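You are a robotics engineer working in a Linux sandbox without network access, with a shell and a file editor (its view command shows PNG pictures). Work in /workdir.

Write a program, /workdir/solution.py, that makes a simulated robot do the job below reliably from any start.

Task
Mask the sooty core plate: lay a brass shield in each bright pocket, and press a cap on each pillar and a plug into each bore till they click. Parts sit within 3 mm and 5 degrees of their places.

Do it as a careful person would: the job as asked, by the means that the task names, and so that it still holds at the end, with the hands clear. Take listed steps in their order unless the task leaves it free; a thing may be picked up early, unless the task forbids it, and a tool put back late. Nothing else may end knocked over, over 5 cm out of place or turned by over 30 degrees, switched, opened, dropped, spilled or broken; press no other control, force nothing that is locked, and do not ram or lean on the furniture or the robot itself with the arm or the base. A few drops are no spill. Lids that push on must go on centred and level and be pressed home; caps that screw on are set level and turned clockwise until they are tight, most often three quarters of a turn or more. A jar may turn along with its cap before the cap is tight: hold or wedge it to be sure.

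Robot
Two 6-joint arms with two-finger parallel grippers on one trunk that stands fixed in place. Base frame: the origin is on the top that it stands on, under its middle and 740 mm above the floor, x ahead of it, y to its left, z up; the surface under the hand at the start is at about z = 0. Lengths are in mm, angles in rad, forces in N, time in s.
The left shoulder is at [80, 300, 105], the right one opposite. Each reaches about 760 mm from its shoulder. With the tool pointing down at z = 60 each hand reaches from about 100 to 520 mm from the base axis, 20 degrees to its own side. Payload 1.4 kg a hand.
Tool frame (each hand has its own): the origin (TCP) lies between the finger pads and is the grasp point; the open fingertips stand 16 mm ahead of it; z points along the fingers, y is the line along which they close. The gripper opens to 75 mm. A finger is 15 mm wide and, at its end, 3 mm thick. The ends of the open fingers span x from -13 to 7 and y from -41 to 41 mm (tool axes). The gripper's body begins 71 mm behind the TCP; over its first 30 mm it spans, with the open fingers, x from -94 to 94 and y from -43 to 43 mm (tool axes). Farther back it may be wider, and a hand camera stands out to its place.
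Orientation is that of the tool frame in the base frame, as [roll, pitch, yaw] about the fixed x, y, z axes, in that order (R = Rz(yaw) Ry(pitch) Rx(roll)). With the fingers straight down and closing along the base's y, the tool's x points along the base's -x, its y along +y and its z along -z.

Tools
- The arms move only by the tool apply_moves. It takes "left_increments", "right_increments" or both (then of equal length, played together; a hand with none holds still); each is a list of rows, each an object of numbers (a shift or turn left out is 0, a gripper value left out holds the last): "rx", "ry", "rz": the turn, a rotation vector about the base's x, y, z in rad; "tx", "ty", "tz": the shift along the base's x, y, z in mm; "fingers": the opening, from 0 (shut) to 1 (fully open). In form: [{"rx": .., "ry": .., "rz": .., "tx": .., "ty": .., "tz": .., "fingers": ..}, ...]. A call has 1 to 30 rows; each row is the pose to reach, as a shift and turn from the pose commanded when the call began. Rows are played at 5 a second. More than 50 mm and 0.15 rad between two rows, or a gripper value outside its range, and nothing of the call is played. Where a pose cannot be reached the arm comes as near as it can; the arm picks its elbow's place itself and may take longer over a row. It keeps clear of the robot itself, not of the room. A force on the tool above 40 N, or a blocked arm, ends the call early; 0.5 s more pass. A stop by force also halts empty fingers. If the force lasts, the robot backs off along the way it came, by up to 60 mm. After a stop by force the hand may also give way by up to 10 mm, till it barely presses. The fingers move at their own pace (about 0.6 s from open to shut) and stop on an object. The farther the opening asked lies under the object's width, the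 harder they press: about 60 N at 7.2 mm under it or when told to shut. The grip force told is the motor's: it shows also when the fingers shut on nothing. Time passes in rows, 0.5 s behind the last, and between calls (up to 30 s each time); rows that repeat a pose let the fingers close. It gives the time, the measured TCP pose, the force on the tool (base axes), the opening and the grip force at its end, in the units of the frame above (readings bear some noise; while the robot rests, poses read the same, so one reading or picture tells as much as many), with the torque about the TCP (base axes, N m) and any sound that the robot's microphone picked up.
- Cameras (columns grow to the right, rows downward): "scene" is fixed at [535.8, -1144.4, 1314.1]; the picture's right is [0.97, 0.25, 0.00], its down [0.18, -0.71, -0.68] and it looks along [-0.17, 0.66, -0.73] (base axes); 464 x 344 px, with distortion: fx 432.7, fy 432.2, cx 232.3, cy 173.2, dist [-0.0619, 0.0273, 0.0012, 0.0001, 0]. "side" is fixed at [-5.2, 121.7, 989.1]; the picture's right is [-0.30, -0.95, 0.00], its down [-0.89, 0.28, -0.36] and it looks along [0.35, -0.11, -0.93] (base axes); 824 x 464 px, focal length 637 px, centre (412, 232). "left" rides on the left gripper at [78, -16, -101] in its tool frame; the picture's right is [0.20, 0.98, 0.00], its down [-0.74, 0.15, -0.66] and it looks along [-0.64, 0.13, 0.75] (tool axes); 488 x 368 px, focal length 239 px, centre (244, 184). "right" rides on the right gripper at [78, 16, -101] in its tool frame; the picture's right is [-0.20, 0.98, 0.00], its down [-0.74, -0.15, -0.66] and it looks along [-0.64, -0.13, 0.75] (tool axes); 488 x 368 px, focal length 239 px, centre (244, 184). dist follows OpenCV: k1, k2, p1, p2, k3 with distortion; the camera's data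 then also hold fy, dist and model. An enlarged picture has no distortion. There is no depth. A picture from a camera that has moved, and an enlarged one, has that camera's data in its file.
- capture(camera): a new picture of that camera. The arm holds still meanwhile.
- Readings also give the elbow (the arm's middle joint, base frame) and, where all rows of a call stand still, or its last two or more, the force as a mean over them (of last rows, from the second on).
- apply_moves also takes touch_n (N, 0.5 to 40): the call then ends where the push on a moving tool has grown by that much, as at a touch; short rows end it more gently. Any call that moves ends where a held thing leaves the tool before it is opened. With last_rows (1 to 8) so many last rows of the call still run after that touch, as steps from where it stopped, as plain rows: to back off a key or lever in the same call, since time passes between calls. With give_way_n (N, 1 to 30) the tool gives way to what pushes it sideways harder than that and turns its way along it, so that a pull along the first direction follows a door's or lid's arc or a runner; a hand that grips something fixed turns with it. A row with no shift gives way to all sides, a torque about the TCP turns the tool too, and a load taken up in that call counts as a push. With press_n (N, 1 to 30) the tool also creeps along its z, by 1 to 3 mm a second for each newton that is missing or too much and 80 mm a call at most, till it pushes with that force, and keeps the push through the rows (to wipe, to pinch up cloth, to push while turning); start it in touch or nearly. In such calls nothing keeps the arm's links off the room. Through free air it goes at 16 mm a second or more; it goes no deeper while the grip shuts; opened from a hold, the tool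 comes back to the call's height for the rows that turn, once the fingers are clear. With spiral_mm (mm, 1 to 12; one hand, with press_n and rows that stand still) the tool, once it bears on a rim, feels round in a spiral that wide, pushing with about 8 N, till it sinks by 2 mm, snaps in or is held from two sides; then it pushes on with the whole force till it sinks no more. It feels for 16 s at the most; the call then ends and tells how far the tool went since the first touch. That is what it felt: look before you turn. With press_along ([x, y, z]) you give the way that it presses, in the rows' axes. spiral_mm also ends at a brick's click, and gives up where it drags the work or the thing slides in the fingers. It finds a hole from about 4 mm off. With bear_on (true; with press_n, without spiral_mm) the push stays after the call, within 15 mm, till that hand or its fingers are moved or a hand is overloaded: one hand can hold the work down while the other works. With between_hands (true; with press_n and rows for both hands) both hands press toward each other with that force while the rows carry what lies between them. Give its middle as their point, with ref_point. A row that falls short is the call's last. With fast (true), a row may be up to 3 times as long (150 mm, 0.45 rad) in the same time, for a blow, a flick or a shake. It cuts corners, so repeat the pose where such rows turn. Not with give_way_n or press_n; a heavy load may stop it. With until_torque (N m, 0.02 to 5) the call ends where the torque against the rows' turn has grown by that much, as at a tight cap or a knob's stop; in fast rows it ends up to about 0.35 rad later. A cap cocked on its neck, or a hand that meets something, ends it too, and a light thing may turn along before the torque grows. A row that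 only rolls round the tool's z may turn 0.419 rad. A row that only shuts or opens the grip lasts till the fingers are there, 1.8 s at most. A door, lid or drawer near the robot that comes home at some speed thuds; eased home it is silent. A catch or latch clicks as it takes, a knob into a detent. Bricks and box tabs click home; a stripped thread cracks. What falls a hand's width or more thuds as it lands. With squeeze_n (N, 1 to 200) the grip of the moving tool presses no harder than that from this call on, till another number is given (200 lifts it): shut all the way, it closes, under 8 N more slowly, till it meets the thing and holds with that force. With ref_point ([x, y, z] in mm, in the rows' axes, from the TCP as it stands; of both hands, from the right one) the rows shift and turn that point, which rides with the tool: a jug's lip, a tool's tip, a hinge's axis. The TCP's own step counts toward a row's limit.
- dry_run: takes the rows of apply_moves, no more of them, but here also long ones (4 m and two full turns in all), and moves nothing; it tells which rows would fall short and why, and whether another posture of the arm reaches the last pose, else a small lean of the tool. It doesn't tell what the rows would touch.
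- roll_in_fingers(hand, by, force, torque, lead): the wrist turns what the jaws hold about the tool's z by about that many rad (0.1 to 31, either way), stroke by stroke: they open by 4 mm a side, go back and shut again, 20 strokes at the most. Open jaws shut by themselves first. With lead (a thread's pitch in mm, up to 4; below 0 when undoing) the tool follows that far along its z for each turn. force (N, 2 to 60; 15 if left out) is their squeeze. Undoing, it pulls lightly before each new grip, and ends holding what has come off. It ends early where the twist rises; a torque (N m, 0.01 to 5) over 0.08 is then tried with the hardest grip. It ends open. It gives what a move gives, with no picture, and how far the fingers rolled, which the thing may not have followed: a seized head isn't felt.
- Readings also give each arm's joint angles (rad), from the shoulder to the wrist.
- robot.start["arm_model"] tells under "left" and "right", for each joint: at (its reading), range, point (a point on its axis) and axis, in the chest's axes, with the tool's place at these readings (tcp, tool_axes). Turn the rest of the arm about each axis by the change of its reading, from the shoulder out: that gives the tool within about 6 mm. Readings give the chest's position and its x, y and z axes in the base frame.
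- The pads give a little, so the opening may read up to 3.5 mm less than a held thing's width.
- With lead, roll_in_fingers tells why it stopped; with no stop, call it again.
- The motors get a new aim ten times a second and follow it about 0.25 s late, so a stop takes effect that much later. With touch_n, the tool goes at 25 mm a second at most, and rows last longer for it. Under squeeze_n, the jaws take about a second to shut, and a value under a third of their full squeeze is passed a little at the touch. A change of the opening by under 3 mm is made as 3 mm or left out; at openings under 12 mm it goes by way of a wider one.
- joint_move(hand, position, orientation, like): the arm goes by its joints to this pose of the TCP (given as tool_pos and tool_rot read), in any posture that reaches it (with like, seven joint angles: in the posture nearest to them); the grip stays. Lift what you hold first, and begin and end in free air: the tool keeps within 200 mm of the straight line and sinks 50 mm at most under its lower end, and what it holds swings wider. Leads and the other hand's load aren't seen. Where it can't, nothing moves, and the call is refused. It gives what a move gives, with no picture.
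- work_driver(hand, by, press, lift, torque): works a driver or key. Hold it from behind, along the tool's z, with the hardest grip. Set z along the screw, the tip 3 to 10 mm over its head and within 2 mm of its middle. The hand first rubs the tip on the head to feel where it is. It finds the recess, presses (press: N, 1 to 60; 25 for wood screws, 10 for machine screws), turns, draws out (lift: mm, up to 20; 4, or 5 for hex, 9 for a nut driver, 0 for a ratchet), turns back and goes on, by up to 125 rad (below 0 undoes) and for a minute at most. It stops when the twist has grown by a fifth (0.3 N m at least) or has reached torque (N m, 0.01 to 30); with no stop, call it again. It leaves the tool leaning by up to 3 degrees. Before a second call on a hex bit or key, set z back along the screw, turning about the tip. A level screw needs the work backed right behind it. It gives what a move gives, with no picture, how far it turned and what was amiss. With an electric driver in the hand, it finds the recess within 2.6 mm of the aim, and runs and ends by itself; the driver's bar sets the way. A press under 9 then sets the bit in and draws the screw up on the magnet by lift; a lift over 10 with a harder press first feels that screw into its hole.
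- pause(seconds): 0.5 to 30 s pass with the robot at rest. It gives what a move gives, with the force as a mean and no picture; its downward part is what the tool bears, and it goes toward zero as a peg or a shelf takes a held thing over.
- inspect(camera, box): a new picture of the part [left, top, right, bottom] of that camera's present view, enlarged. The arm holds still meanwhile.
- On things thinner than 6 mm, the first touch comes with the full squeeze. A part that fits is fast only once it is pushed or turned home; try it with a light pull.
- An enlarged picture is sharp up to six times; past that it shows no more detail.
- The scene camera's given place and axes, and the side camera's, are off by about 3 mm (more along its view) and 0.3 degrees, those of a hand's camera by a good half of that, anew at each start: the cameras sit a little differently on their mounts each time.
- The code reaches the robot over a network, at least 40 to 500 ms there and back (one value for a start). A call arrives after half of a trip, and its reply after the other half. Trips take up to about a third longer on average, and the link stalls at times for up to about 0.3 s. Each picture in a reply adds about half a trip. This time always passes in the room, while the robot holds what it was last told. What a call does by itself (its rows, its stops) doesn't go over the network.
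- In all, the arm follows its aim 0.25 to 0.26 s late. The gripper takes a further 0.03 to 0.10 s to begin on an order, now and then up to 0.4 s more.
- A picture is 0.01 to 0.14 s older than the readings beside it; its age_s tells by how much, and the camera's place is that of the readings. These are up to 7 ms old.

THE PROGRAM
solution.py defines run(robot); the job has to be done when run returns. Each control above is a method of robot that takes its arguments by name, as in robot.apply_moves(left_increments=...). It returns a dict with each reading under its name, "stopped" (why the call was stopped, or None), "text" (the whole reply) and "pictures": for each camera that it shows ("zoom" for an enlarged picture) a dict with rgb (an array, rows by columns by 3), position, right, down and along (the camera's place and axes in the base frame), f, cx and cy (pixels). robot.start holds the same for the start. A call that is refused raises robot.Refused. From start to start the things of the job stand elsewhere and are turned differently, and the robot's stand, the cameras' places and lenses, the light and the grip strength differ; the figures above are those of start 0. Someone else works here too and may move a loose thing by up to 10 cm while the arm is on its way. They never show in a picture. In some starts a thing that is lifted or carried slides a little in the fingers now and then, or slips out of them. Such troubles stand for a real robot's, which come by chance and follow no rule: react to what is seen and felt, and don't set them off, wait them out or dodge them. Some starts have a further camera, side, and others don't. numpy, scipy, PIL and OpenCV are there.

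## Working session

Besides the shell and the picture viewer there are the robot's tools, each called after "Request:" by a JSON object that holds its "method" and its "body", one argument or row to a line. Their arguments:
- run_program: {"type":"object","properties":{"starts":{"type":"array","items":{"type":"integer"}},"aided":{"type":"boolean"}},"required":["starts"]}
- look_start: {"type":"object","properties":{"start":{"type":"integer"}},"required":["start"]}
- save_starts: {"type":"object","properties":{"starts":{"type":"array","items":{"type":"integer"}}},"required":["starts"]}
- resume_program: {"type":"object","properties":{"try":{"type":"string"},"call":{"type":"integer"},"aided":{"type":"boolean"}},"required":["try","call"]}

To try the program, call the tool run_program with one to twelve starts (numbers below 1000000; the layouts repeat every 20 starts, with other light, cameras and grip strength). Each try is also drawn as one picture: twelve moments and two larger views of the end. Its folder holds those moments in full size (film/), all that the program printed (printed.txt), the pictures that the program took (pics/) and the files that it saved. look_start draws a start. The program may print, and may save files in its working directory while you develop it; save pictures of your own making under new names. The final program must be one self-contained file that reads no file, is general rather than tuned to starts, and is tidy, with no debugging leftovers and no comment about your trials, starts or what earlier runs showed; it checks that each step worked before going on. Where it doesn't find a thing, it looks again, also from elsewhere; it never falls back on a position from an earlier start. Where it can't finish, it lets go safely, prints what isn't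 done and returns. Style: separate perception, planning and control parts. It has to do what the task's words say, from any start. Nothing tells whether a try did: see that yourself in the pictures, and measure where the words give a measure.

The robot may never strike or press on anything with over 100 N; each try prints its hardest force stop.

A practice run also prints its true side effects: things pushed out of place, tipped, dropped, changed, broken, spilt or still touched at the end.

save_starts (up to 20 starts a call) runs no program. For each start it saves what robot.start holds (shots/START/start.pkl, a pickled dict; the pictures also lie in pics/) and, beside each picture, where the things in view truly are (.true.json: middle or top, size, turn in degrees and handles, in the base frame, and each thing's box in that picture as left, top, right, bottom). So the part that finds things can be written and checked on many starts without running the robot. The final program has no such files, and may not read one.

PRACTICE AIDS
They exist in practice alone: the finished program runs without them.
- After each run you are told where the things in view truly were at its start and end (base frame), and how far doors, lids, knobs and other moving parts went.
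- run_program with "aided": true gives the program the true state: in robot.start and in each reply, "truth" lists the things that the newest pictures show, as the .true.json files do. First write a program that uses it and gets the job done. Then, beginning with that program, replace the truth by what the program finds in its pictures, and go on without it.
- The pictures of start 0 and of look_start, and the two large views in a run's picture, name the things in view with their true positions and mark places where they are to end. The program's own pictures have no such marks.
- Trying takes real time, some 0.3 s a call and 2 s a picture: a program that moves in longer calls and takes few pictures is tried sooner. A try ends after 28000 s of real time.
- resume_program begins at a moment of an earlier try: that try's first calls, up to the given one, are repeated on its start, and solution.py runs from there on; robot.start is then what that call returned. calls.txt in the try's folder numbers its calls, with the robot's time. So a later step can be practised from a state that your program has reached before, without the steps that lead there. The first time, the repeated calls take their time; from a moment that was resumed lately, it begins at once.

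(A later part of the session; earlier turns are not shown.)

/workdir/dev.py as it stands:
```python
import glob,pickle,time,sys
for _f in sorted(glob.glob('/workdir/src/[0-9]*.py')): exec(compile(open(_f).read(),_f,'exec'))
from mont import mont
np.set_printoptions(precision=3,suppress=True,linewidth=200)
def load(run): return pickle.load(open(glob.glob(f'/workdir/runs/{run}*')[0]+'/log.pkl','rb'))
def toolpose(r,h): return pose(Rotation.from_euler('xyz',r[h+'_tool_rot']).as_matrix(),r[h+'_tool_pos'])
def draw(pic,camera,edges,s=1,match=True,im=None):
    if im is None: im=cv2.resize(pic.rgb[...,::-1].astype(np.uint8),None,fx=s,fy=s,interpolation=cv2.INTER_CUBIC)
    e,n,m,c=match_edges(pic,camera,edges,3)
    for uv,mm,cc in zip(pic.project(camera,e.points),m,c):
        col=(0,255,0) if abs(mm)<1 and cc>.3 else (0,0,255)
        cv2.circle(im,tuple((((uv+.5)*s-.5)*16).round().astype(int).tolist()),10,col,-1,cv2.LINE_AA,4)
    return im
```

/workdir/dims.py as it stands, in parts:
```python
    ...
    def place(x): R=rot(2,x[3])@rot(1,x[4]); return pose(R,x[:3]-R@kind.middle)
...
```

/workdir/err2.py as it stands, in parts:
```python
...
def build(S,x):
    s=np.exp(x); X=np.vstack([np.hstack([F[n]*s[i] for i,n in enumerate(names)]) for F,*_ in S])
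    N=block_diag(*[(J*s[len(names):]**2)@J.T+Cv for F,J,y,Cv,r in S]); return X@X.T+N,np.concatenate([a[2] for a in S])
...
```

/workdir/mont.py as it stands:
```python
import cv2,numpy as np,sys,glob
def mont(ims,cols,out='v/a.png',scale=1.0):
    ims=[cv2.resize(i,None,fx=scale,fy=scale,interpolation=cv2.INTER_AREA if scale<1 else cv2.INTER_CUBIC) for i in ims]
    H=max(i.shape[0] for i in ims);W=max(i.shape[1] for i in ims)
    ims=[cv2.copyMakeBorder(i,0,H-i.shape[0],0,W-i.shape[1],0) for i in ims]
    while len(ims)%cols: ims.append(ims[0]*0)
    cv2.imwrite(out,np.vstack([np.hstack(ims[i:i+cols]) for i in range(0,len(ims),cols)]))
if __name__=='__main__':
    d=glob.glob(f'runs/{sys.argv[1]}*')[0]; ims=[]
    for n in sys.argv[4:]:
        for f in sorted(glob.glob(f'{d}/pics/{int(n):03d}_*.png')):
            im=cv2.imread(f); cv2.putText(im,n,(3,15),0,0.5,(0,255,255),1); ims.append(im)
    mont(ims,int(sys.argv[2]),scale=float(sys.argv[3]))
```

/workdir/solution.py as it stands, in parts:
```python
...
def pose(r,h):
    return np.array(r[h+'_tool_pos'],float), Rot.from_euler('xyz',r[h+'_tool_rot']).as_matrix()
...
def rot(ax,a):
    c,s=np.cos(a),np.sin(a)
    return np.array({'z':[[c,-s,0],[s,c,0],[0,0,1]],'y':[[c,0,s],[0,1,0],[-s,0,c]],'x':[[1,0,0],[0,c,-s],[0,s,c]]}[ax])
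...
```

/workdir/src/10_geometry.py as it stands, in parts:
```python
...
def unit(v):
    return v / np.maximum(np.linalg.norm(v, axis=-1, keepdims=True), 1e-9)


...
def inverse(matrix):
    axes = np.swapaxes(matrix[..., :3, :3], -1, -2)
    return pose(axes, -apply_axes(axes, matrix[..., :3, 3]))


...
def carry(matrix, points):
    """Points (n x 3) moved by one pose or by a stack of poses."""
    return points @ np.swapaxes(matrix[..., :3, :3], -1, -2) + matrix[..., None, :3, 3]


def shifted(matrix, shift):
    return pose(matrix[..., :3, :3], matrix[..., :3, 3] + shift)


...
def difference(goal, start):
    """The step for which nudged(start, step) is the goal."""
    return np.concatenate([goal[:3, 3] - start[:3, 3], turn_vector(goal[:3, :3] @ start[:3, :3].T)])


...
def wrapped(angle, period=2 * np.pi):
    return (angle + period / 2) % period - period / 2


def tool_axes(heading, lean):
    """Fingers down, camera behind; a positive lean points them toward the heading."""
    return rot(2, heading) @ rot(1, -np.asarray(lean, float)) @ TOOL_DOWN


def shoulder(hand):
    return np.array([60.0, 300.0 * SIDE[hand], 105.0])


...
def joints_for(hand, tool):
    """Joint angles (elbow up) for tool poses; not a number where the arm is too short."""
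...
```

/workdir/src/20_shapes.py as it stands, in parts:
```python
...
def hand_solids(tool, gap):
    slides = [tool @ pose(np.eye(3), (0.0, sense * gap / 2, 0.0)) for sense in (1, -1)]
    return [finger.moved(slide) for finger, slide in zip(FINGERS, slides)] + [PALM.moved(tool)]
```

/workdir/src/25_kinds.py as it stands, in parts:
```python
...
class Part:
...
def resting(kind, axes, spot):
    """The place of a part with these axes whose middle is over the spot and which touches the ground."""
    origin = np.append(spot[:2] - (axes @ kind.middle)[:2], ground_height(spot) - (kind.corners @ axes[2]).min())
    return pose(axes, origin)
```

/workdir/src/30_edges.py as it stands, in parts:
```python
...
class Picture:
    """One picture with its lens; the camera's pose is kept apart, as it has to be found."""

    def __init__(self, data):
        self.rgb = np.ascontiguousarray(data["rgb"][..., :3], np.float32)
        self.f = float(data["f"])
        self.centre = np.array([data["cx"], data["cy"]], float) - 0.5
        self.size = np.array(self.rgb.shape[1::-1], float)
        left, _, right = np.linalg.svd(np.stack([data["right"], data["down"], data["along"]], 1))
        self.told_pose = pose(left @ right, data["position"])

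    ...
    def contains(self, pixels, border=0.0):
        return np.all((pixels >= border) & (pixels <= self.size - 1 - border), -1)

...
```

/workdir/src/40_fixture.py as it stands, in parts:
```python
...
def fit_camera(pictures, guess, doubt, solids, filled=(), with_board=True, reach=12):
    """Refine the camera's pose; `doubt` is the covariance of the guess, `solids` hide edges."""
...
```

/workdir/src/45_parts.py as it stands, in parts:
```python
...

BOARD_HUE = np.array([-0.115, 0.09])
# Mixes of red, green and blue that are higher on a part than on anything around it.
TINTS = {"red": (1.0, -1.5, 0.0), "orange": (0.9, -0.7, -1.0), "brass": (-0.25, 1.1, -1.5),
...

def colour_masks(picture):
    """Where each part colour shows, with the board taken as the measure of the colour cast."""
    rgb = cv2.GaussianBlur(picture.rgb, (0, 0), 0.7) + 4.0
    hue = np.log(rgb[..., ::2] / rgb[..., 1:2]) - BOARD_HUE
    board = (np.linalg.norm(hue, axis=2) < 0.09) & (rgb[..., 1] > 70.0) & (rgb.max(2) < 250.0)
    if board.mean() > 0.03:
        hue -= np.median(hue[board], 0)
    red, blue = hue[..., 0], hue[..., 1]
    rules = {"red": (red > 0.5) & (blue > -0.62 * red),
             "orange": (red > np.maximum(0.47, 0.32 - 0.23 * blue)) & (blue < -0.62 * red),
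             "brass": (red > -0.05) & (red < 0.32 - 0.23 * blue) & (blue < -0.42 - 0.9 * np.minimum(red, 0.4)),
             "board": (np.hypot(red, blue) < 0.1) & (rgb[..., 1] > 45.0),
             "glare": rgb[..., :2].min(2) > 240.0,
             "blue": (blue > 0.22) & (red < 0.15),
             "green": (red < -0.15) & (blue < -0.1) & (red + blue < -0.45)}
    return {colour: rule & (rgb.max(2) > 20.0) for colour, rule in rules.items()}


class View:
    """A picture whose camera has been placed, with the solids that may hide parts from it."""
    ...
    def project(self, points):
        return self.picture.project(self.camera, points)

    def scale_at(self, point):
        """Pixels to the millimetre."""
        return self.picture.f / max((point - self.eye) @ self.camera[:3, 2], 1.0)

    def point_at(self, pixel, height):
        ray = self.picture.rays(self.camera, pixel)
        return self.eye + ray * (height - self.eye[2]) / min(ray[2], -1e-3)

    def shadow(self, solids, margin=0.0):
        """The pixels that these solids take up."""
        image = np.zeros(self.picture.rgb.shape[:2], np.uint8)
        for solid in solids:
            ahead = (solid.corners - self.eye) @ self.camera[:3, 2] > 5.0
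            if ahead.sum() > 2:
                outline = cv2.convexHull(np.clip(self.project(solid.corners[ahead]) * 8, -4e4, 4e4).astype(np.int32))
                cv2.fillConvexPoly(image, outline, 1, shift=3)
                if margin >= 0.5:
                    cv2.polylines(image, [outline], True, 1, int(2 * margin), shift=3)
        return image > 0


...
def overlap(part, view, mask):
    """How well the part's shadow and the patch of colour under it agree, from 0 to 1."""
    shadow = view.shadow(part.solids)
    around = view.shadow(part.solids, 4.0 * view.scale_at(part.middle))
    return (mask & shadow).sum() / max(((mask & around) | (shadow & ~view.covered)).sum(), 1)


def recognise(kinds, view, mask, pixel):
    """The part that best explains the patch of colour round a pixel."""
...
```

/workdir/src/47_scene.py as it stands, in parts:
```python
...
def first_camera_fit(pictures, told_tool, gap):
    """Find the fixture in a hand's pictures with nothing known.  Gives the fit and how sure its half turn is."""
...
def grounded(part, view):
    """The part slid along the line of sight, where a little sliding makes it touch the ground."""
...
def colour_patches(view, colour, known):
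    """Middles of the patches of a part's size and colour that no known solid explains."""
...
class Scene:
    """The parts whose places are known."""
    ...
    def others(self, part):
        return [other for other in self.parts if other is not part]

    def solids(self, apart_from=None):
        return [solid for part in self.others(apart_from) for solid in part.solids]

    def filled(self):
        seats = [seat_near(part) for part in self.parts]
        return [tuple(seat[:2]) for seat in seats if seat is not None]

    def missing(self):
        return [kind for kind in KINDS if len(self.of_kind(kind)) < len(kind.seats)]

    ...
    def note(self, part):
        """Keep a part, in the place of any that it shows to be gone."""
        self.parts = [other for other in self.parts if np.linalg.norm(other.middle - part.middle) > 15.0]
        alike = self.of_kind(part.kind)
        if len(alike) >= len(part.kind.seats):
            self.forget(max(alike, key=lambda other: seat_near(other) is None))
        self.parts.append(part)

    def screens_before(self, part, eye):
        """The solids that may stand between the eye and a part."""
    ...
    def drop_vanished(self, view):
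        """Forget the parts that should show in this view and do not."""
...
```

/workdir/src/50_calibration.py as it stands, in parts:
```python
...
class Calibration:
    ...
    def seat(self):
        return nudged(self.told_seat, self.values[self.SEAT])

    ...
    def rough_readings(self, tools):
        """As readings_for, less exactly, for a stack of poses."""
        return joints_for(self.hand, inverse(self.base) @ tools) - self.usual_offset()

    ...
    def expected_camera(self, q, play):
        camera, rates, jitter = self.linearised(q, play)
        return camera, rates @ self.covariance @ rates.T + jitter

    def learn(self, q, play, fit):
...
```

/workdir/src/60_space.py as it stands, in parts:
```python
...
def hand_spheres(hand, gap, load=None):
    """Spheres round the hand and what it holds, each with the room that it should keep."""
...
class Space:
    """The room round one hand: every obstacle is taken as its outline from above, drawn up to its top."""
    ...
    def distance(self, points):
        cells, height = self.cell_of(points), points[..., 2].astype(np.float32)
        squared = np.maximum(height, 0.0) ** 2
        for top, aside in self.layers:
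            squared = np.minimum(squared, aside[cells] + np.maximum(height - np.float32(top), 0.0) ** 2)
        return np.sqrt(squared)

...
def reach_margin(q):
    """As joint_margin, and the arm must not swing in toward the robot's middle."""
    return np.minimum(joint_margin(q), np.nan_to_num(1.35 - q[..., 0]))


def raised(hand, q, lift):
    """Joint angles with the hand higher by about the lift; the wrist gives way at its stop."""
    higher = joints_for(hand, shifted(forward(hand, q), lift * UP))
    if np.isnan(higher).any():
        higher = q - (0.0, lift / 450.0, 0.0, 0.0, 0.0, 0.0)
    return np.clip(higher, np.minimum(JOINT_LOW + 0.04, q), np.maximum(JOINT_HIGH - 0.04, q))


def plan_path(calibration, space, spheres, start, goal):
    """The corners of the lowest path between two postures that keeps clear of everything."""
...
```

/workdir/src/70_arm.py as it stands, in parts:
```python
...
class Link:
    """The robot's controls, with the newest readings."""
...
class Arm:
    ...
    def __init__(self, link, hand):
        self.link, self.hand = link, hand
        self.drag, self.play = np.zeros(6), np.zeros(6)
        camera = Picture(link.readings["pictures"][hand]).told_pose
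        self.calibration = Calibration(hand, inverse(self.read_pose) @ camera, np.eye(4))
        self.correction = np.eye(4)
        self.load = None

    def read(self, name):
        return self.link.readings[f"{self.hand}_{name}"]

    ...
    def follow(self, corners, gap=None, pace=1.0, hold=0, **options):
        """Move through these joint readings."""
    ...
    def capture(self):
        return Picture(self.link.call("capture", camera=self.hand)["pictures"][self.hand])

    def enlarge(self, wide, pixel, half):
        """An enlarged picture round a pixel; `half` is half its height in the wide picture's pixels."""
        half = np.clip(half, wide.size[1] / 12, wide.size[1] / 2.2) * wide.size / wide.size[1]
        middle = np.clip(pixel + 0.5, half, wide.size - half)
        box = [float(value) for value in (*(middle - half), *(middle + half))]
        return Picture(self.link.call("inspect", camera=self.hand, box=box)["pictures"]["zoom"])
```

```bash
cd /workdir; cat > src/62_grasps.py <<'E'
# ----------------------------------------------------------------------------
# Planning: grasps and viewpoints
# ----------------------------------------------------------------------------

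# A grasp is a heading round the part's axis and a slant: the lean that the hand
# has when the part is upright.  The part's axis passes through PINCH.
HEADINGS = np.arange(24) * np.pi / 12
SLANTS = wrapped(np.arange(72) * np.pi / 36)
PINCH = np.array([-1.0, 0.0, 10.0])
HOVER = 34.0
SIDE_ROOM = 6.0


def grasp_pose(kind, heading, slant):
    """The tool's pose in the frame of the part."""
    axes = tool_axes(heading, slant)
    return pose(axes, kind.grip - axes @ PINCH)


def levelled(part):
    """The part's place, turned about its own axis so that its y axis is level."""
    axis = part.place[:3, 2]
    if part.kind.oblong and part.tilt < 0.15:
        return part.place
    heading, tilt = (np.arctan2(axis[1], axis[0]), part.tilt) if 0.1 < part.tilt < np.pi - 0.1 else (0.0, np.pi * round(part.tilt / np.pi))
    axes = rot(2, heading) @ rot(1, tilt)
    return pose(axes, carry(part.place, part.kind.grip[None])[0] - axes @ part.kind.grip)


def pose_costs(calibration, space, tools, gap, rise):
    """How risky it is to go straight down to each tool pose from `rise` above it."""
    costs = np.full(tools.shape[:-2], np.inf)
    chosen = (tools[..., 2, 2] < -0.42) & (abs(tools[..., 2, 1]) < 0.3)
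    margin = np.minimum(*(reach_margin(calibration.rough_readings(shifted(tools[chosen], lift * UP)))
                          for lift in (-5.0, rise)))
    chosen[chosen], margin = margin > 0.05, margin[margin > 0.05]
    slack = space.slack(tools[chosen], hand_spheres(calibration.hand, gap)) if chosen.any() else margin
    reach = np.linalg.norm(tools[chosen][:, :2, 3] - carry(calibration.base, shoulder(calibration.hand)[None])[0, :2], axis=1)
    risk = (1.5 * np.exp(-slack / 2.5) + 6.0 * np.maximum(0.16 - margin, 0.0) + 5.0 * abs(tools[chosen][:, 2, 1])
            + (np.maximum(reach - 440.0, 0.0) / 120.0) ** 2 + 0.8 * (1.0 + tools[chosen][:, 2, 2]))
    costs[chosen] = np.where(slack > 0.0, risk, np.inf)
    return costs


def sight_line(hand):
    """A line of sight, in the tool frame, through the part of the picture that the fingers leave free."""
    return unit(np.array([-0.33, 0.08 * SIDE[hand], 0.94]))


def viewpoints(calibration, space, targets, distances):
    """Postures, with their cameras, that look at one of the targets from one of the distances."""
    axes = tool_axes(HEADINGS[:, None], np.radians(np.arange(-30, 50, 10))).reshape(-1, 3, 3)
    ahead = [calibration.seat[:3, 3] + distance * sight_line(calibration.hand) for distance in distances]
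    tools = np.vstack([pose(axes, target - axes @ point) for target in targets for point in ahead])
    q = calibration.rough_readings(tools)
    keep = reach_margin(q) > 0.06
    if keep.any():
        keep[keep] = space.slack(tools[keep], hand_spheres(calibration.hand, 30.0)) > 16.0
    return q[keep], tools[keep] @ calibration.seat


def in_plain_sight(space, eyes, target):
    """Which eyes have nothing between them and a target."""
    steps = np.array([30.0, 40.0, 50.0, 65.0, 80.0, 100.0])
    return (space.distance(target + unit(eyes - target)[:, None] * steps[:, None]) > 9.0).all(1)
E
cat > src/80_work.py <<'E'
# ----------------------------------------------------------------------------
# Control: moving about and looking
# ----------------------------------------------------------------------------


class Trouble(Exception):
    """A step did not work; the job takes a new look and goes on."""


def trace(*words):
    pass


class Workplace:
    """Both arms with what they know of the board."""

    def __init__(self, robot):
        self.link = Link(robot)
        self.arms = [Arm(self.link, hand) for hand in SIDE]
        self.scene = Scene()
        self.working = None

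    def space(self, arm, apart_from=None):
        return Space(arm.hand, arm.calibration.base, self.scene.others(apart_from))

    def travel(self, arm, q, gap=None):
        """Take an arm to a posture, with the other one out of its way."""
        if self.working not in (None, arm):
            self.rest(self.working)
        self.working, arm.correction = arm, np.eye(4)
        spheres = hand_spheres(arm.hand, max(arm.gap, gap or 0.0), arm.load)
        path = plan_path(arm.calibration, self.space(arm), spheres, arm.q, q)
        reply = arm.follow(path, gap, 1.0 if arm.load is None else 0.7, hold=1)
        if reply["stopped"]:
            raise Trouble(f"the {arm.hand} arm was stopped on its way: {reply['stopped']}")

    def rest(self, arm):
        self.working = None
        self.travel(arm, RESTING_JOINTS)
        self.working = None

    def in_hand(self, arm, camera):
        """The solids that ride with a hand whose camera is there."""
        tool = camera @ inverse(arm.calibration.seat)
        held = [] if arm.load is None else replace(arm.load, place=tool @ arm.load.place).solids
        return hand_solids(tool, arm.gap), held

    def look(self, arm, focus=None, size=120.0):
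        """Take a picture and place its camera by the fixture, with an enlargement round the focus."""
        calibration, q = arm.calibration, arm.q
        guess, doubt = calibration.expected_camera(q, arm.play)
        pictures = [arm.capture()]
        if focus is not None:
            half = size * pictures[0].f / np.linalg.norm(focus - guess[:3, 3])
            pictures.append(arm.enlarge(pictures[0], pictures[0].project(guess, focus), half))
        parts = self.scene.solids()
        for reach in (30,) if len(calibration.sightings) < 3 else (6, 16):
            fit = fit_camera(pictures, guess, 4 * doubt, lambda camera: sum(self.in_hand(arm, camera), parts),
                             self.scene.filled(), reach=reach)
            if fit.share > 0.55 and fit.matched > 50:
                calibration.learn(q, arm.play, fit)
                guess = fit.camera
                break
        trace("look", arm.hand, fit.share, fit.matched, difference(fit.camera @ inverse(calibration.seat), calibration.tool(q, arm.play))[:3])
        arm.correction = guess @ inverse(calibration.tool(q, arm.play) @ calibration.seat)
        return View(pictures[0], guess, sum(self.in_hand(arm, guess), []))

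    def close_up(self, arm, view, point, radius, screens):
        half = (radius + 8.0) * view.scale_at(point)
        return View(arm.enlarge(view.picture, view.project(point), half), view.camera, screens)

    def observe(self, arm, view):
        """Bring the scene up to date with a view."""
        scene = self.scene
        scene.drop_vanished(view)
        for colour in dict.fromkeys(kind.colour for kind in KINDS):
            for pixel in colour_patches(view, colour, scene.solids() + self.in_hand(arm, view.camera)[1])[:4]:
                kinds = [kind for kind in scene.missing() if kind.colour == colour]
                if kinds and view.in_the_open(pixel):
                    part = self.identify(arm, view, kinds, view.point_at(pixel, BOARD_TOP + 13.0))
                    if part is not None:
                        scene.note(part)

    def identify(self, arm, view, kinds, spot):
        """The part of one of these kinds that an enlargement shows at a spot, or None."""
        guess = Part(kinds[0], resting(kinds[0], np.eye(3), spot))
        screens = view.screens + self.scene.screens_before(guess, view.eye)
        near = self.close_up(arm, view, spot, 1.4 * max(kind.radius for kind in kinds), screens)
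        mask = near.masks[kinds[0].colour] & ~near.shadow(self.scene.solids())
        if kinds[0].colour == "brass":
            mask = mask | near.masks["glare"]
        part = recognise(kinds, near, mask, near.project(spot))
        agreement = overlap(part, near, mask)
        trace("identify", part.kind.name, part.middle, np.degrees(part.tilt), part.share, agreement, part.end_known)
        return grounded(part, near) if part.share > 0.35 and agreement > 0.7 else None

    def find_fixture(self, arm):
        """Look down from well above till the board and the plate are found."""
        side, calibration = SIDE[arm.hand], arm.calibration
        if self.working not in (None, arm):
            self.rest(self.working)
        self.working = arm
        for target, heading, lean in (((320, 60), -0.6, 0.35), ((320, 0), -1.2, 0.35), ((400, 100), -0.2, 0.45),
                                      ((230, 0), -0.9, 0.2), ((350, -80), -0.9, 0.55), ((300, 150), -0.4, 0.25)):
            axes = tool_axes(side * heading, lean)
            origin = np.array([target[0], side * target[1], 0.0]) - axes @ (calibration.seat[:3, 3] + 400.0 * sight_line(arm.hand))
            q = np.clip(joints_for(arm.hand, pose(axes, origin)), JOINT_LOW + 0.05, JOINT_HIGH - 0.05)
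            arm.follow([raised(arm.hand, arm.q, 30.0), q], 0.0, hold=1)
            wide = arm.capture()
            pictures = [wide, arm.enlarge(wide, wide.size * (0.5, 0.3), wide.size[1] / 3.5)]
            fit, sureness = first_camera_fit(pictures, arm.read_pose, arm.gap)
            trace("fixture", arm.hand, fit.share, fit.matched, sureness)
            if fit.share > 0.6 and sureness > 40:
                offset = fit.camera @ inverse(wide.told_pose)
                axes = rot(2, np.arctan2(offset[1, 0], offset[0, 0]))
                calibration.told_base = pose(axes, (fit.camera[:3, 3] - axes @ wide.told_pose[:3, 3]) * (1.0, 1.0, 0.0))
                calibration.learn(arm.q, arm.play, fit)
                self.observe(arm, View(wide, fit.camera, self.in_hand(arm, fit.camera)[0]))
                return
        raise Trouble(f"the {arm.hand} camera did not find the plate")

    def calibrate(self, arm):
        """Look at the plate from postures as unlike as can be."""
        calibration = arm.calibration
        own_side = np.sign(carry(calibration.base, shoulder(arm.hand)[None])[0, 1])
        for turn_number in range(6):
            if len(calibration.sightings) >= 4:
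                break
            target = np.array([0.0, 60.0 * own_side, PLATE_TOP])
            q, cameras = viewpoints(calibration, self.space(arm), [target], (340.0, 300.0) if turn_number < 2 else (260.0, 300.0))
            tried = np.array([sighting.q for sighting in calibration.sightings] + [arm.q])
            novelty = np.linalg.norm((q[:, None] - tried) * (1.0, 1.0, 1.0, 1.0, 1.5, 0.6), axis=2).min(1)
            steep = unit(cameras[:, :3, 3] - target)[:, 2] > 0.68
            self.travel(arm, q[np.argmax(np.minimum(novelty, 0.8) + steep - 0.1 * abs(q - arm.q).max(1))], 0.0)
            self.observe(arm, self.look(arm, target))
E
python - <<'E'
s=open('/workdir/src/45_parts.py').read()
s=s.replace('''    def shadow(self, solids''','''    def in_the_open(self, pixel):
        """Whether a part at this pixel would show nearly whole."""
        size = int(15.0 * self.scale_at(self.point_at(pixel, BOARD_TOP + 13.0)))
        column, row = np.rint(pixel).astype(int)
        return (self.picture.contains(pixel, size)
                and self.covered[row - size:row + size + 1, column - size:column + size + 1].mean() < 0.15)

    def shadow(self, solids''')
open('/workdir/src/45_parts.py','w').write(s)
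E
cat > devtail.py <<'E'


# ---- development only ----
import pickle, time, traceback
np.set_printoptions(precision=2, suppress=True, linewidth=220)
LOG = []; TR = open('trace.txt', 'w'); ROB = None
class Rec:
    def __init__(s, r):
        s.r = r; s.start = r.start; s.n = 0; s.pic = 0; s.t = r.start.get('time_s', 0); s.truth = {}; s.keep(('start', {}, r.start))
    def keep(s, e):
        n, k, r = e; r = dict(r)
        if r.get('pictures'): r['pictures'] = {c: {a: b for a, b in p.items() if a != 'rgb'} for c, p in r['pictures'].items()}
        r.pop('arm_model', None); LOG.append((n, k, r))
    def __getattr__(s, name):
        def f(**k):
            r = getattr(s.r, name)(**k); s.n += 1; s.keep((name, k, r)); s.t = r.get('time_s', s.t)
            if r.get('pictures'): s.pic += 1
            extra = [l for l in r['text'].split('\n') if not l.startswith(('left_', 'right_', 'chest', 'time_s', 'truth'))]
            if name not in ('capture', 'inspect') and (r['stopped'] or any(extra)): trace('  reply', r['stopped'], ' / '.join(extra)[:400])
            return r
        return f
def trace(*w):
    o = ' '.join(f'{x:.2f}' if isinstance(x, (float, np.floating)) else str(x) for x in w)
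    TR.write(f'[{ROB.n} p{ROB.pic} t{ROB.t:.0f}] {o}\n'); TR.flush()
_run = globals().get('run')
def run(robot):
    global ROB
    ROB = Rec(robot)
    try: globals().get('experiment', _run)(ROB)
    except Exception: trace(traceback.format_exc()); print(traceback.format_exc()[-600:])
    finally: pickle.dump(LOG, open('log.pkl', 'wb')); print('cpu', round(time.process_time()))
E
cat > build.sh <<'E'
#!/bin/bash
# usage: build.sh [experiment file]
cd /workdir; (for f in src/[0-9]*.py; do cat $f; echo; echo; done; cat devtail.py; [ -n "$1" ] && cat $1) > solution.py; python -m py_compile solution.py
E
chmod +x build.sh; mkdir -p x; cat > x/survey.py <<'E'
def report(w):
    T=ROB.start.get('truth') or []
    if not T: return
    c=np.array([t for t in T if 'plate' in t['name']][0]['centre'])*[1,1,0]
    for p in w.scene.parts:
        t=min(T,key=lambda t:np.linalg.norm(np.array(t['centre'])-c-p.middle))
        trace(p.kind.name,'|',t['name'],p.middle+c-t['centre'],np.degrees(p.tilt),t.get('tilt'),p.end_known)
    print(len(w.scene.parts),[k.name for k in w.scene.missing()])
def experiment(robot):
    w=Workplace(robot)
    for arm in w.arms:
        w.find_fixture(arm); w.calibrate(arm)
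    report(w)
E
./build.sh x/survey.py
```

```text
(no output)
```

Request:
{"method": "run_program", "body": {
  "starts": [0,8,18],
  "aided": true
}}

```text
start 0: the program ran to its end; ended at 43 s after 35 calls; force stops 0; side effects: none; picture: runs/006_start0/film.png
truly, at the start (base frame, mm): oblong shield middle [420.0, -321.0, 25.0], turned 122.0 degrees; round shield middle [277.0, 240.0, 25.0], turned -65.0 degrees; pillar cap middle [433.0, 209.0, 24.0], turned -169.0 degrees; pillar cap middle [496.0, 55.0, 24.0], turned -74.0 degrees; pillar cap middle [397.0, 282.0, 24.0], turned 2.0 degrees; wide pillar cap middle [352.0, 123.0, 29.0], turned -102.0 degrees; large bore plug middle [281.0, -165.0, 27.0], turned -93.0 degrees; large bore plug middle [286.0, 137.0, 27.0], turned -38.0 degrees; small bore plug middle [332.0, -162.0, 22.0], turned 89.0 degrees; small bore plug middle [361.0, -303.0, 22.0], turned 136.0 degrees; blue t-shirt middle [343.0, -521.0, 46.0], its own corners (two of the hem, then the upper outer ends) [[386.0, -423.0, 2.0], [367.0, -455.0, 2.0], [303.0, -424.0, 31.0], [317.0, -425.0, 4.0]], the middle of its top edge [322.0, -580.0, 79.0], 12% lying open; sooty core plate middle [372.0, -20.0, 39.0], turned -90.0 degrees; blue kit board middle [372.0, -20.0, 11.0], turned -90.0 degrees
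truly, at the end (base frame, mm): oblong shield middle [420.0, -321.0, 25.0], turned 122.0 degrees; round shield middle [277.0, 240.0, 25.0], turned -65.0 degrees; pillar cap middle [433.0, 209.0, 24.0], turned -169.0 degrees; pillar cap middle [496.0, 55.0, 24.0], turned -74.0 degrees; pillar cap middle [397.0, 282.0, 24.0], turned 2.0 degrees; wide pillar cap middle [352.0, 123.0, 29.0], turned -102.0 degrees; large bore plug middle [281.0, -165.0, 27.0], turned -93.0 degrees; large bore plug middle [286.0, 137.0, 27.0], turned -38.0 degrees; small bore plug middle [332.0, -162.0, 22.0], turned 89.0 degrees; small bore plug middle [361.0, -303.0, 22.0], turned 136.0 degrees; sooty core plate middle [372.0, -20.0, 39.0], turned -90.0 degrees; blue kit board middle [372.0, -20.0, 11.0], turned -90.0 degrees; blue t-shirt middle [343.0, -521.0, 46.0], its own corners (two of the hem, then the upper outer ends) [[386.0, -423.0, 2.0], [367.0, -455.0, 2.0], [303.0, -424.0, 31.0], [317.0, -425.0, 4.0]], the middle of its top edge [322.0, -580.0, 79.0], 12% lying open
10 []
cpu 8

start 8: the program ran to its end; ended at 27 s after 18 calls; force stops 0; side effects: none; picture: runs/006_start8/film.png
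truly, at the start (base frame, mm): oblong shield middle [262.0, -300.0, 25.0], turned 107.0 degrees; round shield middle [378.0, 285.0, 25.0], turned 162.0 degrees; pillar cap middle [490.0, 286.0, 24.0], turned -137.0 degrees; pillar cap middle [404.0, 118.0, 24.0], turned 170.0 degrees; pillar cap middle [449.0, 270.0, 24.0], turned 179.0 degrees; wide pillar cap middle [544.0, 159.0, 15.0], turned 97.0 degrees; large bore plug middle [468.0, -267.0, 27.0], turned -80.0 degrees; large bore plug middle [280.0, 241.0, 27.0], turned 28.0 degrees; small bore plug middle [531.0, -121.0, 10.0], turned -2.0 degrees; small bore plug middle [376.0, -296.0, 22.0], turned -57.0 degrees; blue t-shirt middle [343.0, -521.0, 46.0], its own corners (two of the hem, then the upper outer ends) [[386.0, -423.0, 2.0], [367.0, -455.0, 2.0], [303.0, -424.0, 31.0], [317.0, -425.0, 4.0]], the middle of its top edge [322.0, -580.0, 79.0], 12% lying open; sooty core plate middle [372.0, -20.0, 39.0], turned -90.0 degrees; blue kit board middle [372.0, -20.0, 11.0], turned -90.0 degrees
truly, at the end (base frame, mm): oblong shield middle [262.0, -300.0, 25.0], turned 107.0 degrees; round shield middle [378.0, 285.0, 25.0], turned 162.0 degrees; pillar cap middle [490.0, 286.0, 24.0], turned -137.0 degrees; pillar cap middle [404.0, 118.0, 24.0], turned 170.0 degrees; pillar cap middle [449.0, 270.0, 24.0], turned 179.0 degrees; wide pillar cap middle [544.0, 159.0, 15.0], turned 97.0 degrees; large bore plug middle [468.0, -267.0, 27.0], turned -80.0 degrees; large bore plug middle [280.0, 241.0, 27.0], turned 28.0 degrees; small bore plug middle [531.0, -121.0, 10.0], turned -2.0 degrees; small bore plug middle [376.0, -296.0, 22.0], turned -57.0 degrees; blue t-shirt middle [343.0, -521.0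, 46.0], its own corners (two of the hem, then the upper outer ends) [[386.0, -423.0, 2.0], [367.0, -455.0, 2.0], [303.0, -424.0, 31.0], [317.0, -425.0, 4.0]], the middle of its top edge [322.0, -580.0, 79.0], 12% lying open; sooty core plate middle [372.0, -20.0, 39.0], turned -90.0 degrees; blue kit board middle [372.0, -20.0, 11.0], turned -90.0 degrees
Traceback (most recent call last):
  File "solution.py", line 1572, in run
    try: globals().get('experiment', _run)(ROB)
         ~~~~~~~~~~~~~~~~~~~~~~~~~~~~~~~~~^^^^^
  File "solution.py", line 1586, in experiment
    w.find_fixture(arm); w.calibrate(arm)
    ~~~~~~~~~~~~~~^^^^^
  File "solution.py", line 1526, in find_fixture
    raise Trouble(f"the {arm.hand} camera did not find the plate")
<run_path>.Trouble: the left camera did not find the plate

cpu 10

start 18: the program ran to its end; ended at 52 s after 36 calls; force stops 0; side effects: none; picture: runs/006_start18/film.png
truly, at the start (base frame, mm): oblong shield middle [295.0, -407.0, 25.0], turned -115.0 degrees; round shield middle [209.0, 46.0, 25.0], turned -32.0 degrees; pillar cap middle [309.0, 99.0, 24.0], turned 160.0 degrees; pillar cap middle [479.0, -25.0, 17.0], turned 24.0 degrees; pillar cap middle [344.0, 166.0, 24.0], turned -174.0 degrees; wide pillar cap middle [484.0, -214.0, 15.0], turned 89.0 degrees; large bore plug middle [221.0, -316.0, 27.0], turned -86.0 degrees; large bore plug middle [426.0, 151.0, 27.0], turned -90.0 degrees; small bore plug middle [431.0, -273.0, 22.0], turned 11.0 degrees; small bore plug middle [370.0, -355.0, 22.0], turned 75.0 degrees; sooty core plate middle [322.0, -120.0, 39.0], turned -90.0 degrees; blue kit board middle [322.0, -120.0, 11.0], turned -90.0 degrees; blue t-shirt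 middle [293.0, -621.0, 46.0], its own corners (two of the hem, then the upper outer ends) [[336.0, -523.0, 2.0], [317.0, -555.0, 2.0], [253.0, -524.0, 31.0], [267.0, -525.0, 4.0]], the middle of its top edge [272.0, -680.0, 79.0], 12% lying open
truly, at the end (base frame, mm): oblong shield middle [295.0, -407.0, 25.0], turned -115.0 degrees; round shield middle [209.0, 46.0, 25.0], turned -32.0 degrees; pillar cap middle [309.0, 99.0, 24.0], turned 160.0 degrees; pillar cap middle [479.0, -25.0, 17.0], turned 24.0 degrees; pillar cap middle [344.0, 166.0, 24.0], turned -174.0 degrees; wide pillar cap middle [484.0, -214.0, 15.0], turned 89.0 degrees; large bore plug middle [221.0, -316.0, 27.0], turned -86.0 degrees; large bore plug middle [426.0, 151.0, 27.0], turned -90.0 degrees; small bore plug middle [431.0, -273.0, 22.0], turned 11.0 degrees; small bore plug middle [370.0, -355.0, 22.0], turned 75.0 degrees; sooty core plate middle [322.0, -120.0, 39.0], turned -90.0 degrees; blue kit board middle [322.0, -120.0, 11.0], turned -90.0 degrees
10 []
cpu 8
```

```bash
cd /workdir; for s in 0 8 18; do echo == $s; cat runs/006_start$s/trace.txt | cut -c1-170 | head -44; done; wc -l solution.py; ls runs/006_start8/pics | head -30
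```

```text
== 0
[1 p0 t3]   reply None left joints allow a turn about the tool's z of: [2.618, -1.745]
[3 p2 t3] fixture left 0.77 984.55 183.93
[4 p3 t3] identify round shield [-92.51 260.72  21.53] 1.87 0.68 0.94 True
[5 p4 t3] identify oblong shield [  49.97 -304.07   23.95] 0.85 0.80 0.90 True
[6 p5 t3] identify wide cap [-18.52 142.72  27.59] 0.50 0.85 0.88 True
[7 p6 t3] identify cap [ 26.42 302.39  23.28] 90.31 0.72 0.96 True
[8 p7 t3] identify cap [ 61.27 229.23  24.71] 90.70 0.89 0.86 True
[9 p8 t3] identify cap [125.6   74.76  23.59] 89.55 0.81 0.96 True
[10 p9 t3] identify large plug [ -89.86 -146.88   25.81] 0.68 0.80 0.93 True
[11 p10 t3] identify large plug [-85.29 156.81  26.31] 0.97 0.84 0.96 True
[12 p11 t3] identify small plug [ -37.71 -144.63   20.54] 88.12 0.75 0.91 True
[13 p12 t3] identify small plug [  -7.93 -287.91   20.25] 88.97 0.82 0.91 True
[14 p12 t11]   reply None left joints allow a turn about the tool's z of: [3.142, -1.047]
[16 p14 t11] look left 0.88 778.98 [0.2  0.01 0.  ]
[17 p14 t16]   reply None left joints allow a turn about the tool's z of: [4.014, -0.175]
[19 p16 t16] look left 0.82 534.81 [ 0.19 -0.03  0.02]
[20 p16 t23]   reply None left joints allow a turn about the tool's z of: [1.745, -2.618]
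[22 p18 t23] look left 0.81 861.53 [-0.09  0.12 -0.19]
[23 p18 t28]   reply None left joints allow a turn about the tool's z of: [2.094, -2.094]
[24 p18 t31]   reply None right joints allow a turn about the tool's z of: [1.745, -2.618]
[26 p20 t31] fixture right 0.81 976.73 186.43
[27 p20 t36]   reply None right joints allow a turn about the tool's z of: [0.873, -3.316]
[29 p22 t36] look right 0.86 810.65 [0.1  0.03 0.03]
[30 p22 t40]   reply None right joints allow a turn about the tool's z of: [0.175, -0.873]
[32 p24 t40] look right 0.87 582.10 [-0.02 -0.26  0.08]
[33 p24 t43]   reply None right joints allow a turn about the tool's z of: [0.0, -4.189]
[35 p26 t43] look right 0.87 549.83 [ 0.1  -0.17 -0.07]
[35 p26 t43] round shield | round shield [ 0.06 -0.14  0.13] 1.87 0 True
[35 p26 t43] oblong shield | oblong shield [ 1.22 -1.95 -0.42] 0.85 0 True
[35 p26 t43] wide cap | wide pillar cap [ 0.37 -0.06 -0.25] 0.50 0 True
[35 p26 t43] cap | pillar cap [ 0.71  0.14 -0.07] 90.31 90 True
[35 p26 t43] cap | pillar cap [0.91 0.29 0.18] 90.70 90 True
[35 p26 t43] cap | pillar cap [ 1.17 -0.12 -0.12] 89.55 90 True
[35 p26 t43] large plug | large bore plug [ 0.6  -0.93 -0.41] 0.68 0 True
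[35 p26 t43] large plug | large bore plug [ 0.48 -0.15 -0.37] 0.97 0 True
[35 p26 t43] small plug | small bore plug [ 0.72 -0.45  0.36] 88.12 90 True
[35 p26 t43] small plug | small bore plug [ 1.11 -1.47  0.27] 88.97 90 True
== 8
[1 p0 t3]   reply None left joints allow a turn about the tool's z of: [2.618, -1.745]
[3 p2 t3] fixture left 0.00 0.00 0.00
[4 p2 t8]   reply None left joints allow a turn about the tool's z of: [1.571, -2.793]
[6 p4 t8] fixture left 0.23 4.51 0.03
[7 p4 t13]   reply None left joints allow a turn about the tool's z of: [2.967, -1.396]
[9 p6 t13] fixture left 0.00 0.00 0.00
[10 p6 t18]   reply None left joints allow a turn about the tool's z of: [2.443, -1.745]
[12 p8 t18] fixture left 0.00 0.00 0.00
[13 p8 t22]   reply None left joints allow a turn about the tool's z of: [2.269, -2.094]
[15 p10 t22] fixture left 0.00 0.00 0.00
[16 p10 t26]   reply None left joints allow a turn about the tool's z of: [2.618, -1.745]
[18 p12 t26] fixture left 0.00 0.00 0.00
[18 p12 t26] Traceback (most recent call last):
  File "solution.py", line 1572, in run
    try: globals().get('experiment', _run)(ROB)
         ~~~~~~~~~~~~~~~~~~~~~~~~~~~~~~~~~^^^^^
  File "solution.py", line 1586, in experiment
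    w.find_fixture(arm); w.calibrate(arm)
    ~~~~~~~~~~~~~~^^^^^
  File "solution.py", line 1526, in find_fixture
    raise Trouble(f"the {arm.hand} camera did not find the plate")
<run_path>.Trouble: the left camera did not find the plate

== 18
[1 p0 t3]   reply None left joints allow a turn about the tool's z of: [2.618, -1.745]
[3 p2 t3] fixture left 0.65 849.17 143.97
[4 p3 t3] identify round shield [-112.09  165.14   23.33] 0.60 0.83 0.92 True
[5 p4 t3] identify oblong shield [ -26.52 -289.88   24.31] 0.26 0.71 0.87 True
[6 p5 t3] identify wide cap [164.34 -97.2   13.68] 90.15 0.76 0.95 True
[7 p6 t3] identify cap [ 25.28 285.8   21.2 ] 87.64 0.83 0.91 True
[8 p7 t3] identify cap [-12.56 219.21  24.56] 91.63 0.75 0.92 False
[9 p8 t3] identify large plug [-100.47 -199.07   25.66] 1.32 0.76 0.90 True
[10 p9 t3] identify large plug [106.61 270.65  25.4 ] 1.03 0.85 0.95 True
[11 p10 t3] identify small plug [  51.84 -242.83   19.05] 89.34 0.70 0.91 True
[12 p10 t14]   reply None left joints allow a turn about the tool's z of: [1.571, -2.618]
[14 p12 t14] look left 0.72 768.25 [0.15 0.16 0.1 ]
[15 p13 t14] identify oblong shield [ -26.76 -289.55   24.11] 0.56 0.74 0.83 True
[16 p14 t14] identify cap [158.09  94.68  15.38] 179.17 0.76 0.91 True
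[17 p14 t20]   reply None left joints allow a turn about the tool's z of: [2.967, -1.047]
[19 p16 t20] look left 0.69 740.99 [-0.01 -0.05 -0.17]
[20 p17 t20] identify small plug [ 112.04 -155.18   20.23] 90.79 0.73 0.93 True
[21 p17 t26]   reply None left joints allow a turn about the tool's z of: [0.698, -0.349]
[23 p19 t26] look left 0.72 459.21 [ 0.16  0.13 -0.06]
[24 p19 t32]   reply None left joints allow a turn about the tool's z of: [2.094, -2.094]
[25 p19 t36]   reply None right joints allow a turn about the tool's z of: [1.745, -2.618]
[27 p21 t36] fixture right 0.68 804.60 179.11
[28 p21 t40]   reply None right joints allow a turn about the tool's z of: [2.793, -1.571]
[30 p23 t40] look right 0.71 889.59 [ 0.05 -0.06 -0.01]
[31 p23 t47]   reply None right joints allow a turn about the tool's z of: [4.189, -0.175]
[33 p25 t47] look right 0.81 759.32 [ 0.02 -0.07 -0.11]
[34 p25 t50]   reply None right joints allow a turn about the tool's z of: [4.189, 0.0]
[36 p27 t50] look right 0.75 599.77 [-0.04  0.36  0.01]
[36 p27 t50] round shield | round shield [ 0.36 -0.21 -0.29] 0.60 0 True
[36 p27 t50] wide cap | wide pillar cap [ 0.65 -1.49 -0.06] 90.15 90 True
[36 p27 t50] cap | pillar cap [ 0.26 -0.05  0.65] 87.64 90 True
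[36 p27 t50] cap | pillar cap [0.63 0.14 0.31] 91.63 90 False
[36 p27 t50] large plug | large bore plug [ 0.11 -1.36 -0.37] 1.32 0 True
[36 p27 t50] large plug | large bore plug [ 1.15 -0.23 -0.37] 1.03 0 True
[36 p27 t50] small plug | small bore plug [ 1.02 -2.3  -0.02] 89.34 90 True
[36 p27 t50] oblong shield | oblong shield [ 0.15 -1.39 -0.36] 0.56 0 True
[36 p27 t50] cap | pillar cap [-0.17  0.49 -0.22] 179.17 180 True
[36 p27 t50] small plug | small bore plug [0.06 0.19 0.66] 90.79 90 True
1587 solution.py
000_left.json
000_left.png
000_right.json
000_right.png
000_scene.json
000_scene.png
000_side.json
000_side.png
002_left.json
002_left.png
003_zoom.json
003_zoom.png
006_left.json
006_left.png
007_zoom.json
007_zoom.png
010_left.json
010_left.png
011_zoom.json
011_zoom.png
013_left.json
013_left.png
014_zoom.json
014_zoom.png
017_left.json
017_left.png
018_zoom.json
018_zoom.png
020_left.json
020_left.png
```

```bash
cd /workdir; wc -l src/*.py | tail -15; python - <<'E'
import cv2
from mont import mont
mont([cv2.imread(f) for f in ('runs/006_start8/pics/002_left.png','runs/006_start8/pics/003_zoom.png','runs/006_start0/pics/002_left.png','shots/16/pics/000_left.png','shots/8/pics/000_right.png','runs/006_start18/pics/002_left.png')],3)
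E
```

```text
   10 src/00_head.py
  143 src/10_geometry.py
   77 src/20_shapes.py
   84 src/25_kinds.py
  137 src/30_edges.py
  108 src/40_fixture.py
  213 src/45_parts.py
  155 src/47_scene.py
  118 src/50_calibration.py
  114 src/60_space.py
   65 src/62_grasps.py
  158 src/70_arm.py
  135 src/80_work.py
 1517 total
```

View /workdir/v/a.png

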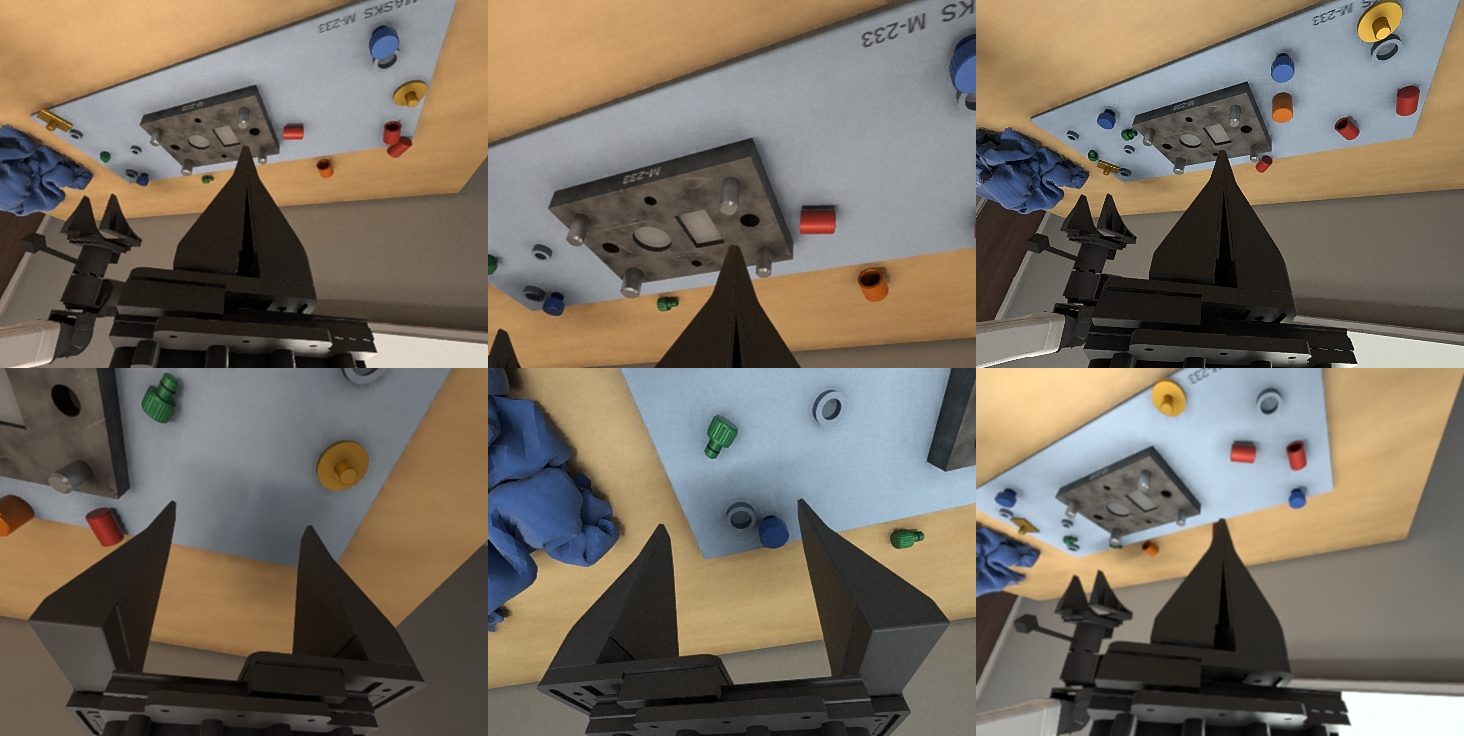

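```bash
cd /workdir; python - <<'E'
s=open('/workdir/src/45_parts.py').read()
a=s.index('BOARD_HUE ='); b=s.index('# Mixes of red')
s=s[:a]+'''# Hues are the logarithms of red and blue over green, counted from the board's hue.
TABLE_HUE = np.array([0.31, -0.46])
'''+s[b:]
a=s.index('def colour_masks'); b=s.index('    red, blue = hue')
s=s[:a]+'''def hues(picture):
    rgb = cv2.GaussianBlur(picture.rgb, (0, 0), 0.7) + 4.0
    return np.log(rgb[..., ::2] / rgb[..., 1:2]), rgb


def board_hue(picture):
    """The board's hue under this camera's colour cast: the bluest common hue that has the table's beside it."""
    hue, rgb = hues(picture)
    hue = hue[(rgb[..., 1] > 70.0) & (rgb.max(2) < 252.0)]

    def support(centre, width):
        return np.exp(-0.5 * np.sum((hue[::7] - centre) ** 2, 1) / width**2).sum()

    choices = [np.array([red, blue]) for red in np.arange(-0.32, 0.1, 0.02) for blue in np.arange(-0.1, 0.3, 0.02)]
    best = max(choices, key=lambda choice: support(choice, 0.02) * (support(choice + TABLE_HUE, 0.05) + 20.0))
    near = hue[np.linalg.norm(hue - best, axis=1) < 0.06]
    return np.median(near, 0) if len(near) else best


def colour_masks(picture):
    """Where each colour of interest shows."""
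    hue, rgb = hues(picture)
    hue = hue - picture.cast
'''+s[b:]
open('/workdir/src/45_parts.py','w').write(s)
s=open('/workdir/src/30_edges.py').read()
s=s.replace('''    def __init__(self, data):
''','''    def __init__(self, data, cast=(0.0, 0.0)):
        self.cast = cast
''')
open('/workdir/src/30_edges.py','w').write(s)
s=open('/workdir/src/70_arm.py').read()
s=s.replace('''["pictures"][self.hand])''','''["pictures"][self.hand], self.cast)''').replace('''["pictures"]["zoom"])''','''["pictures"]["zoom"], self.cast)''')
s=s.replace('''        self.load = None
''','''        self.load, self.cast = None, np.zeros(2)
''')
open('/workdir/src/70_arm.py','w').write(s)
s=open('/workdir/src/80_work.py').read()
s=s.replace('''            wide = arm.capture()
''','''            wide = arm.capture()
            wide.cast = arm.cast = board_hue(wide)
''')
open('/workdir/src/80_work.py','w').write(s)
s=open('/workdir/devtail.py').read()
s=s.replace("if not l.startswith(('left_', 'right_', 'chest', 'time_s', 'truth'))]","if not l.startswith(('left_', 'right_', 'chest', 'time_s', 'truth')) and 'joints allow' not in l]")
open('/workdir/devtail.py','w').write(s)
E
python - <<'E'
import os; os.chdir('/workdir')
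from dev import *
for s in range(20):
    st=pickle.load(open(f'shots/{s}/start.pkl','rb')); print(s,*[board_hue(Picture(st['pictures'][h])).round(2) for h in SIDE],end=' | ' if s%4<3 else '\n')
for run in ['004_start5','004_start18']:
    L=load(run)
    for h in SIDE: print(run,h,np.array([board_hue(Picture(r['pictures'][h])) for n,k,r in L if n=='capture' and k['camera']==h][::2]).T.round(2).tolist())
E
```

```text
0 [-0.09  0.07] [-0.13  0.09] | 1 [-0.07  0.06] [-0.08  0.08] | 2 [-0.12  0.09] [-0.12  0.06] | 3 [-0.14  0.1 ] [-0.14  0.08]
4 [-0.12  0.09] [-0.14  0.12] | 5 [-0.12  0.07] [-0.17  0.11] | 6 [-0.13  0.1 ] [-0.1   0.09] | 7 [-0.12  0.09] [-0.12  0.09]
8 [-0.02  0.02] [-0.14  0.1 ] | 9 [-0.05  0.07] [-0.12  0.11] | 10 [-0.12  0.11] [-0.11  0.11] | 11 [-0.11  0.08] [-0.1   0.08]
12 [-0.1   0.06] [-0.12  0.1 ] | 13 [-0.12  0.11] [-0.1   0.11] | 14 [-0.12  0.07] [-0.14  0.09] | 15 [-0.07  0.05] [-0.14  0.1 ]
16 [-0.04  0.03] [-0.13  0.09] | 17 [-0.16  0.12] [-0.13  0.08] | 18 [-0.1   0.08] [-0.12  0.1 ] | 19 [-0.1   0.08] [-0.12  0.08]
004_start5 left [[-0.11999999731779099, -0.11999999731779099, -0.11999999731779099, -0.11999999731779099, -0.11999999731779099, -0.11999999731779099, -0.10999999940395355, -0.11999999731779099], [0.07000000029802322, 0.07000000029802322, 0.07000000029802322, 0.07000000029802322, 0.07000000029802322, 0.07000000029802322, 0.07000000029802322, 0.07000000029802322]]
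004_start5 right [[-0.1599999964237213, -0.1599999964237213, -0.17000000178813934, -0.17000000178813934, -0.17000000178813934, -0.1599999964237213, -0.1599999964237213, -0.1599999964237213], [0.10999999940395355, 0.10000000149011612, 0.10000000149011612, 0.10000000149011612, 0.10000000149011612, 0.10999999940395355, 0.10000000149011612, 0.10000000149011612]]
004_start18 left [[-0.10000000149011612, -0.10000000149011612, -0.10000000149011612, -0.10000000149011612, -0.10000000149011612, -0.10000000149011612, -0.10000000149011612, -0.10999999940395355], [0.07999999821186066, 0.07999999821186066, 0.07999999821186066, 0.07999999821186066, 0.07999999821186066, 0.07999999821186066, 0.07999999821186066, 0.07999999821186066]]
004_start18 right [[-0.11999999731779099, -0.11999999731779099, -0.11999999731779099, -0.11999999731779099, -0.11999999731779099, -0.11999999731779099, -0.11999999731779099, -0.11999999731779099], [0.09000000357627869, 0.09000000357627869, 0.09000000357627869, 0.09000000357627869, 0.09000000357627869, 0.10000000149011612, 0.10000000149011612, 0.10000000149011612]]
```

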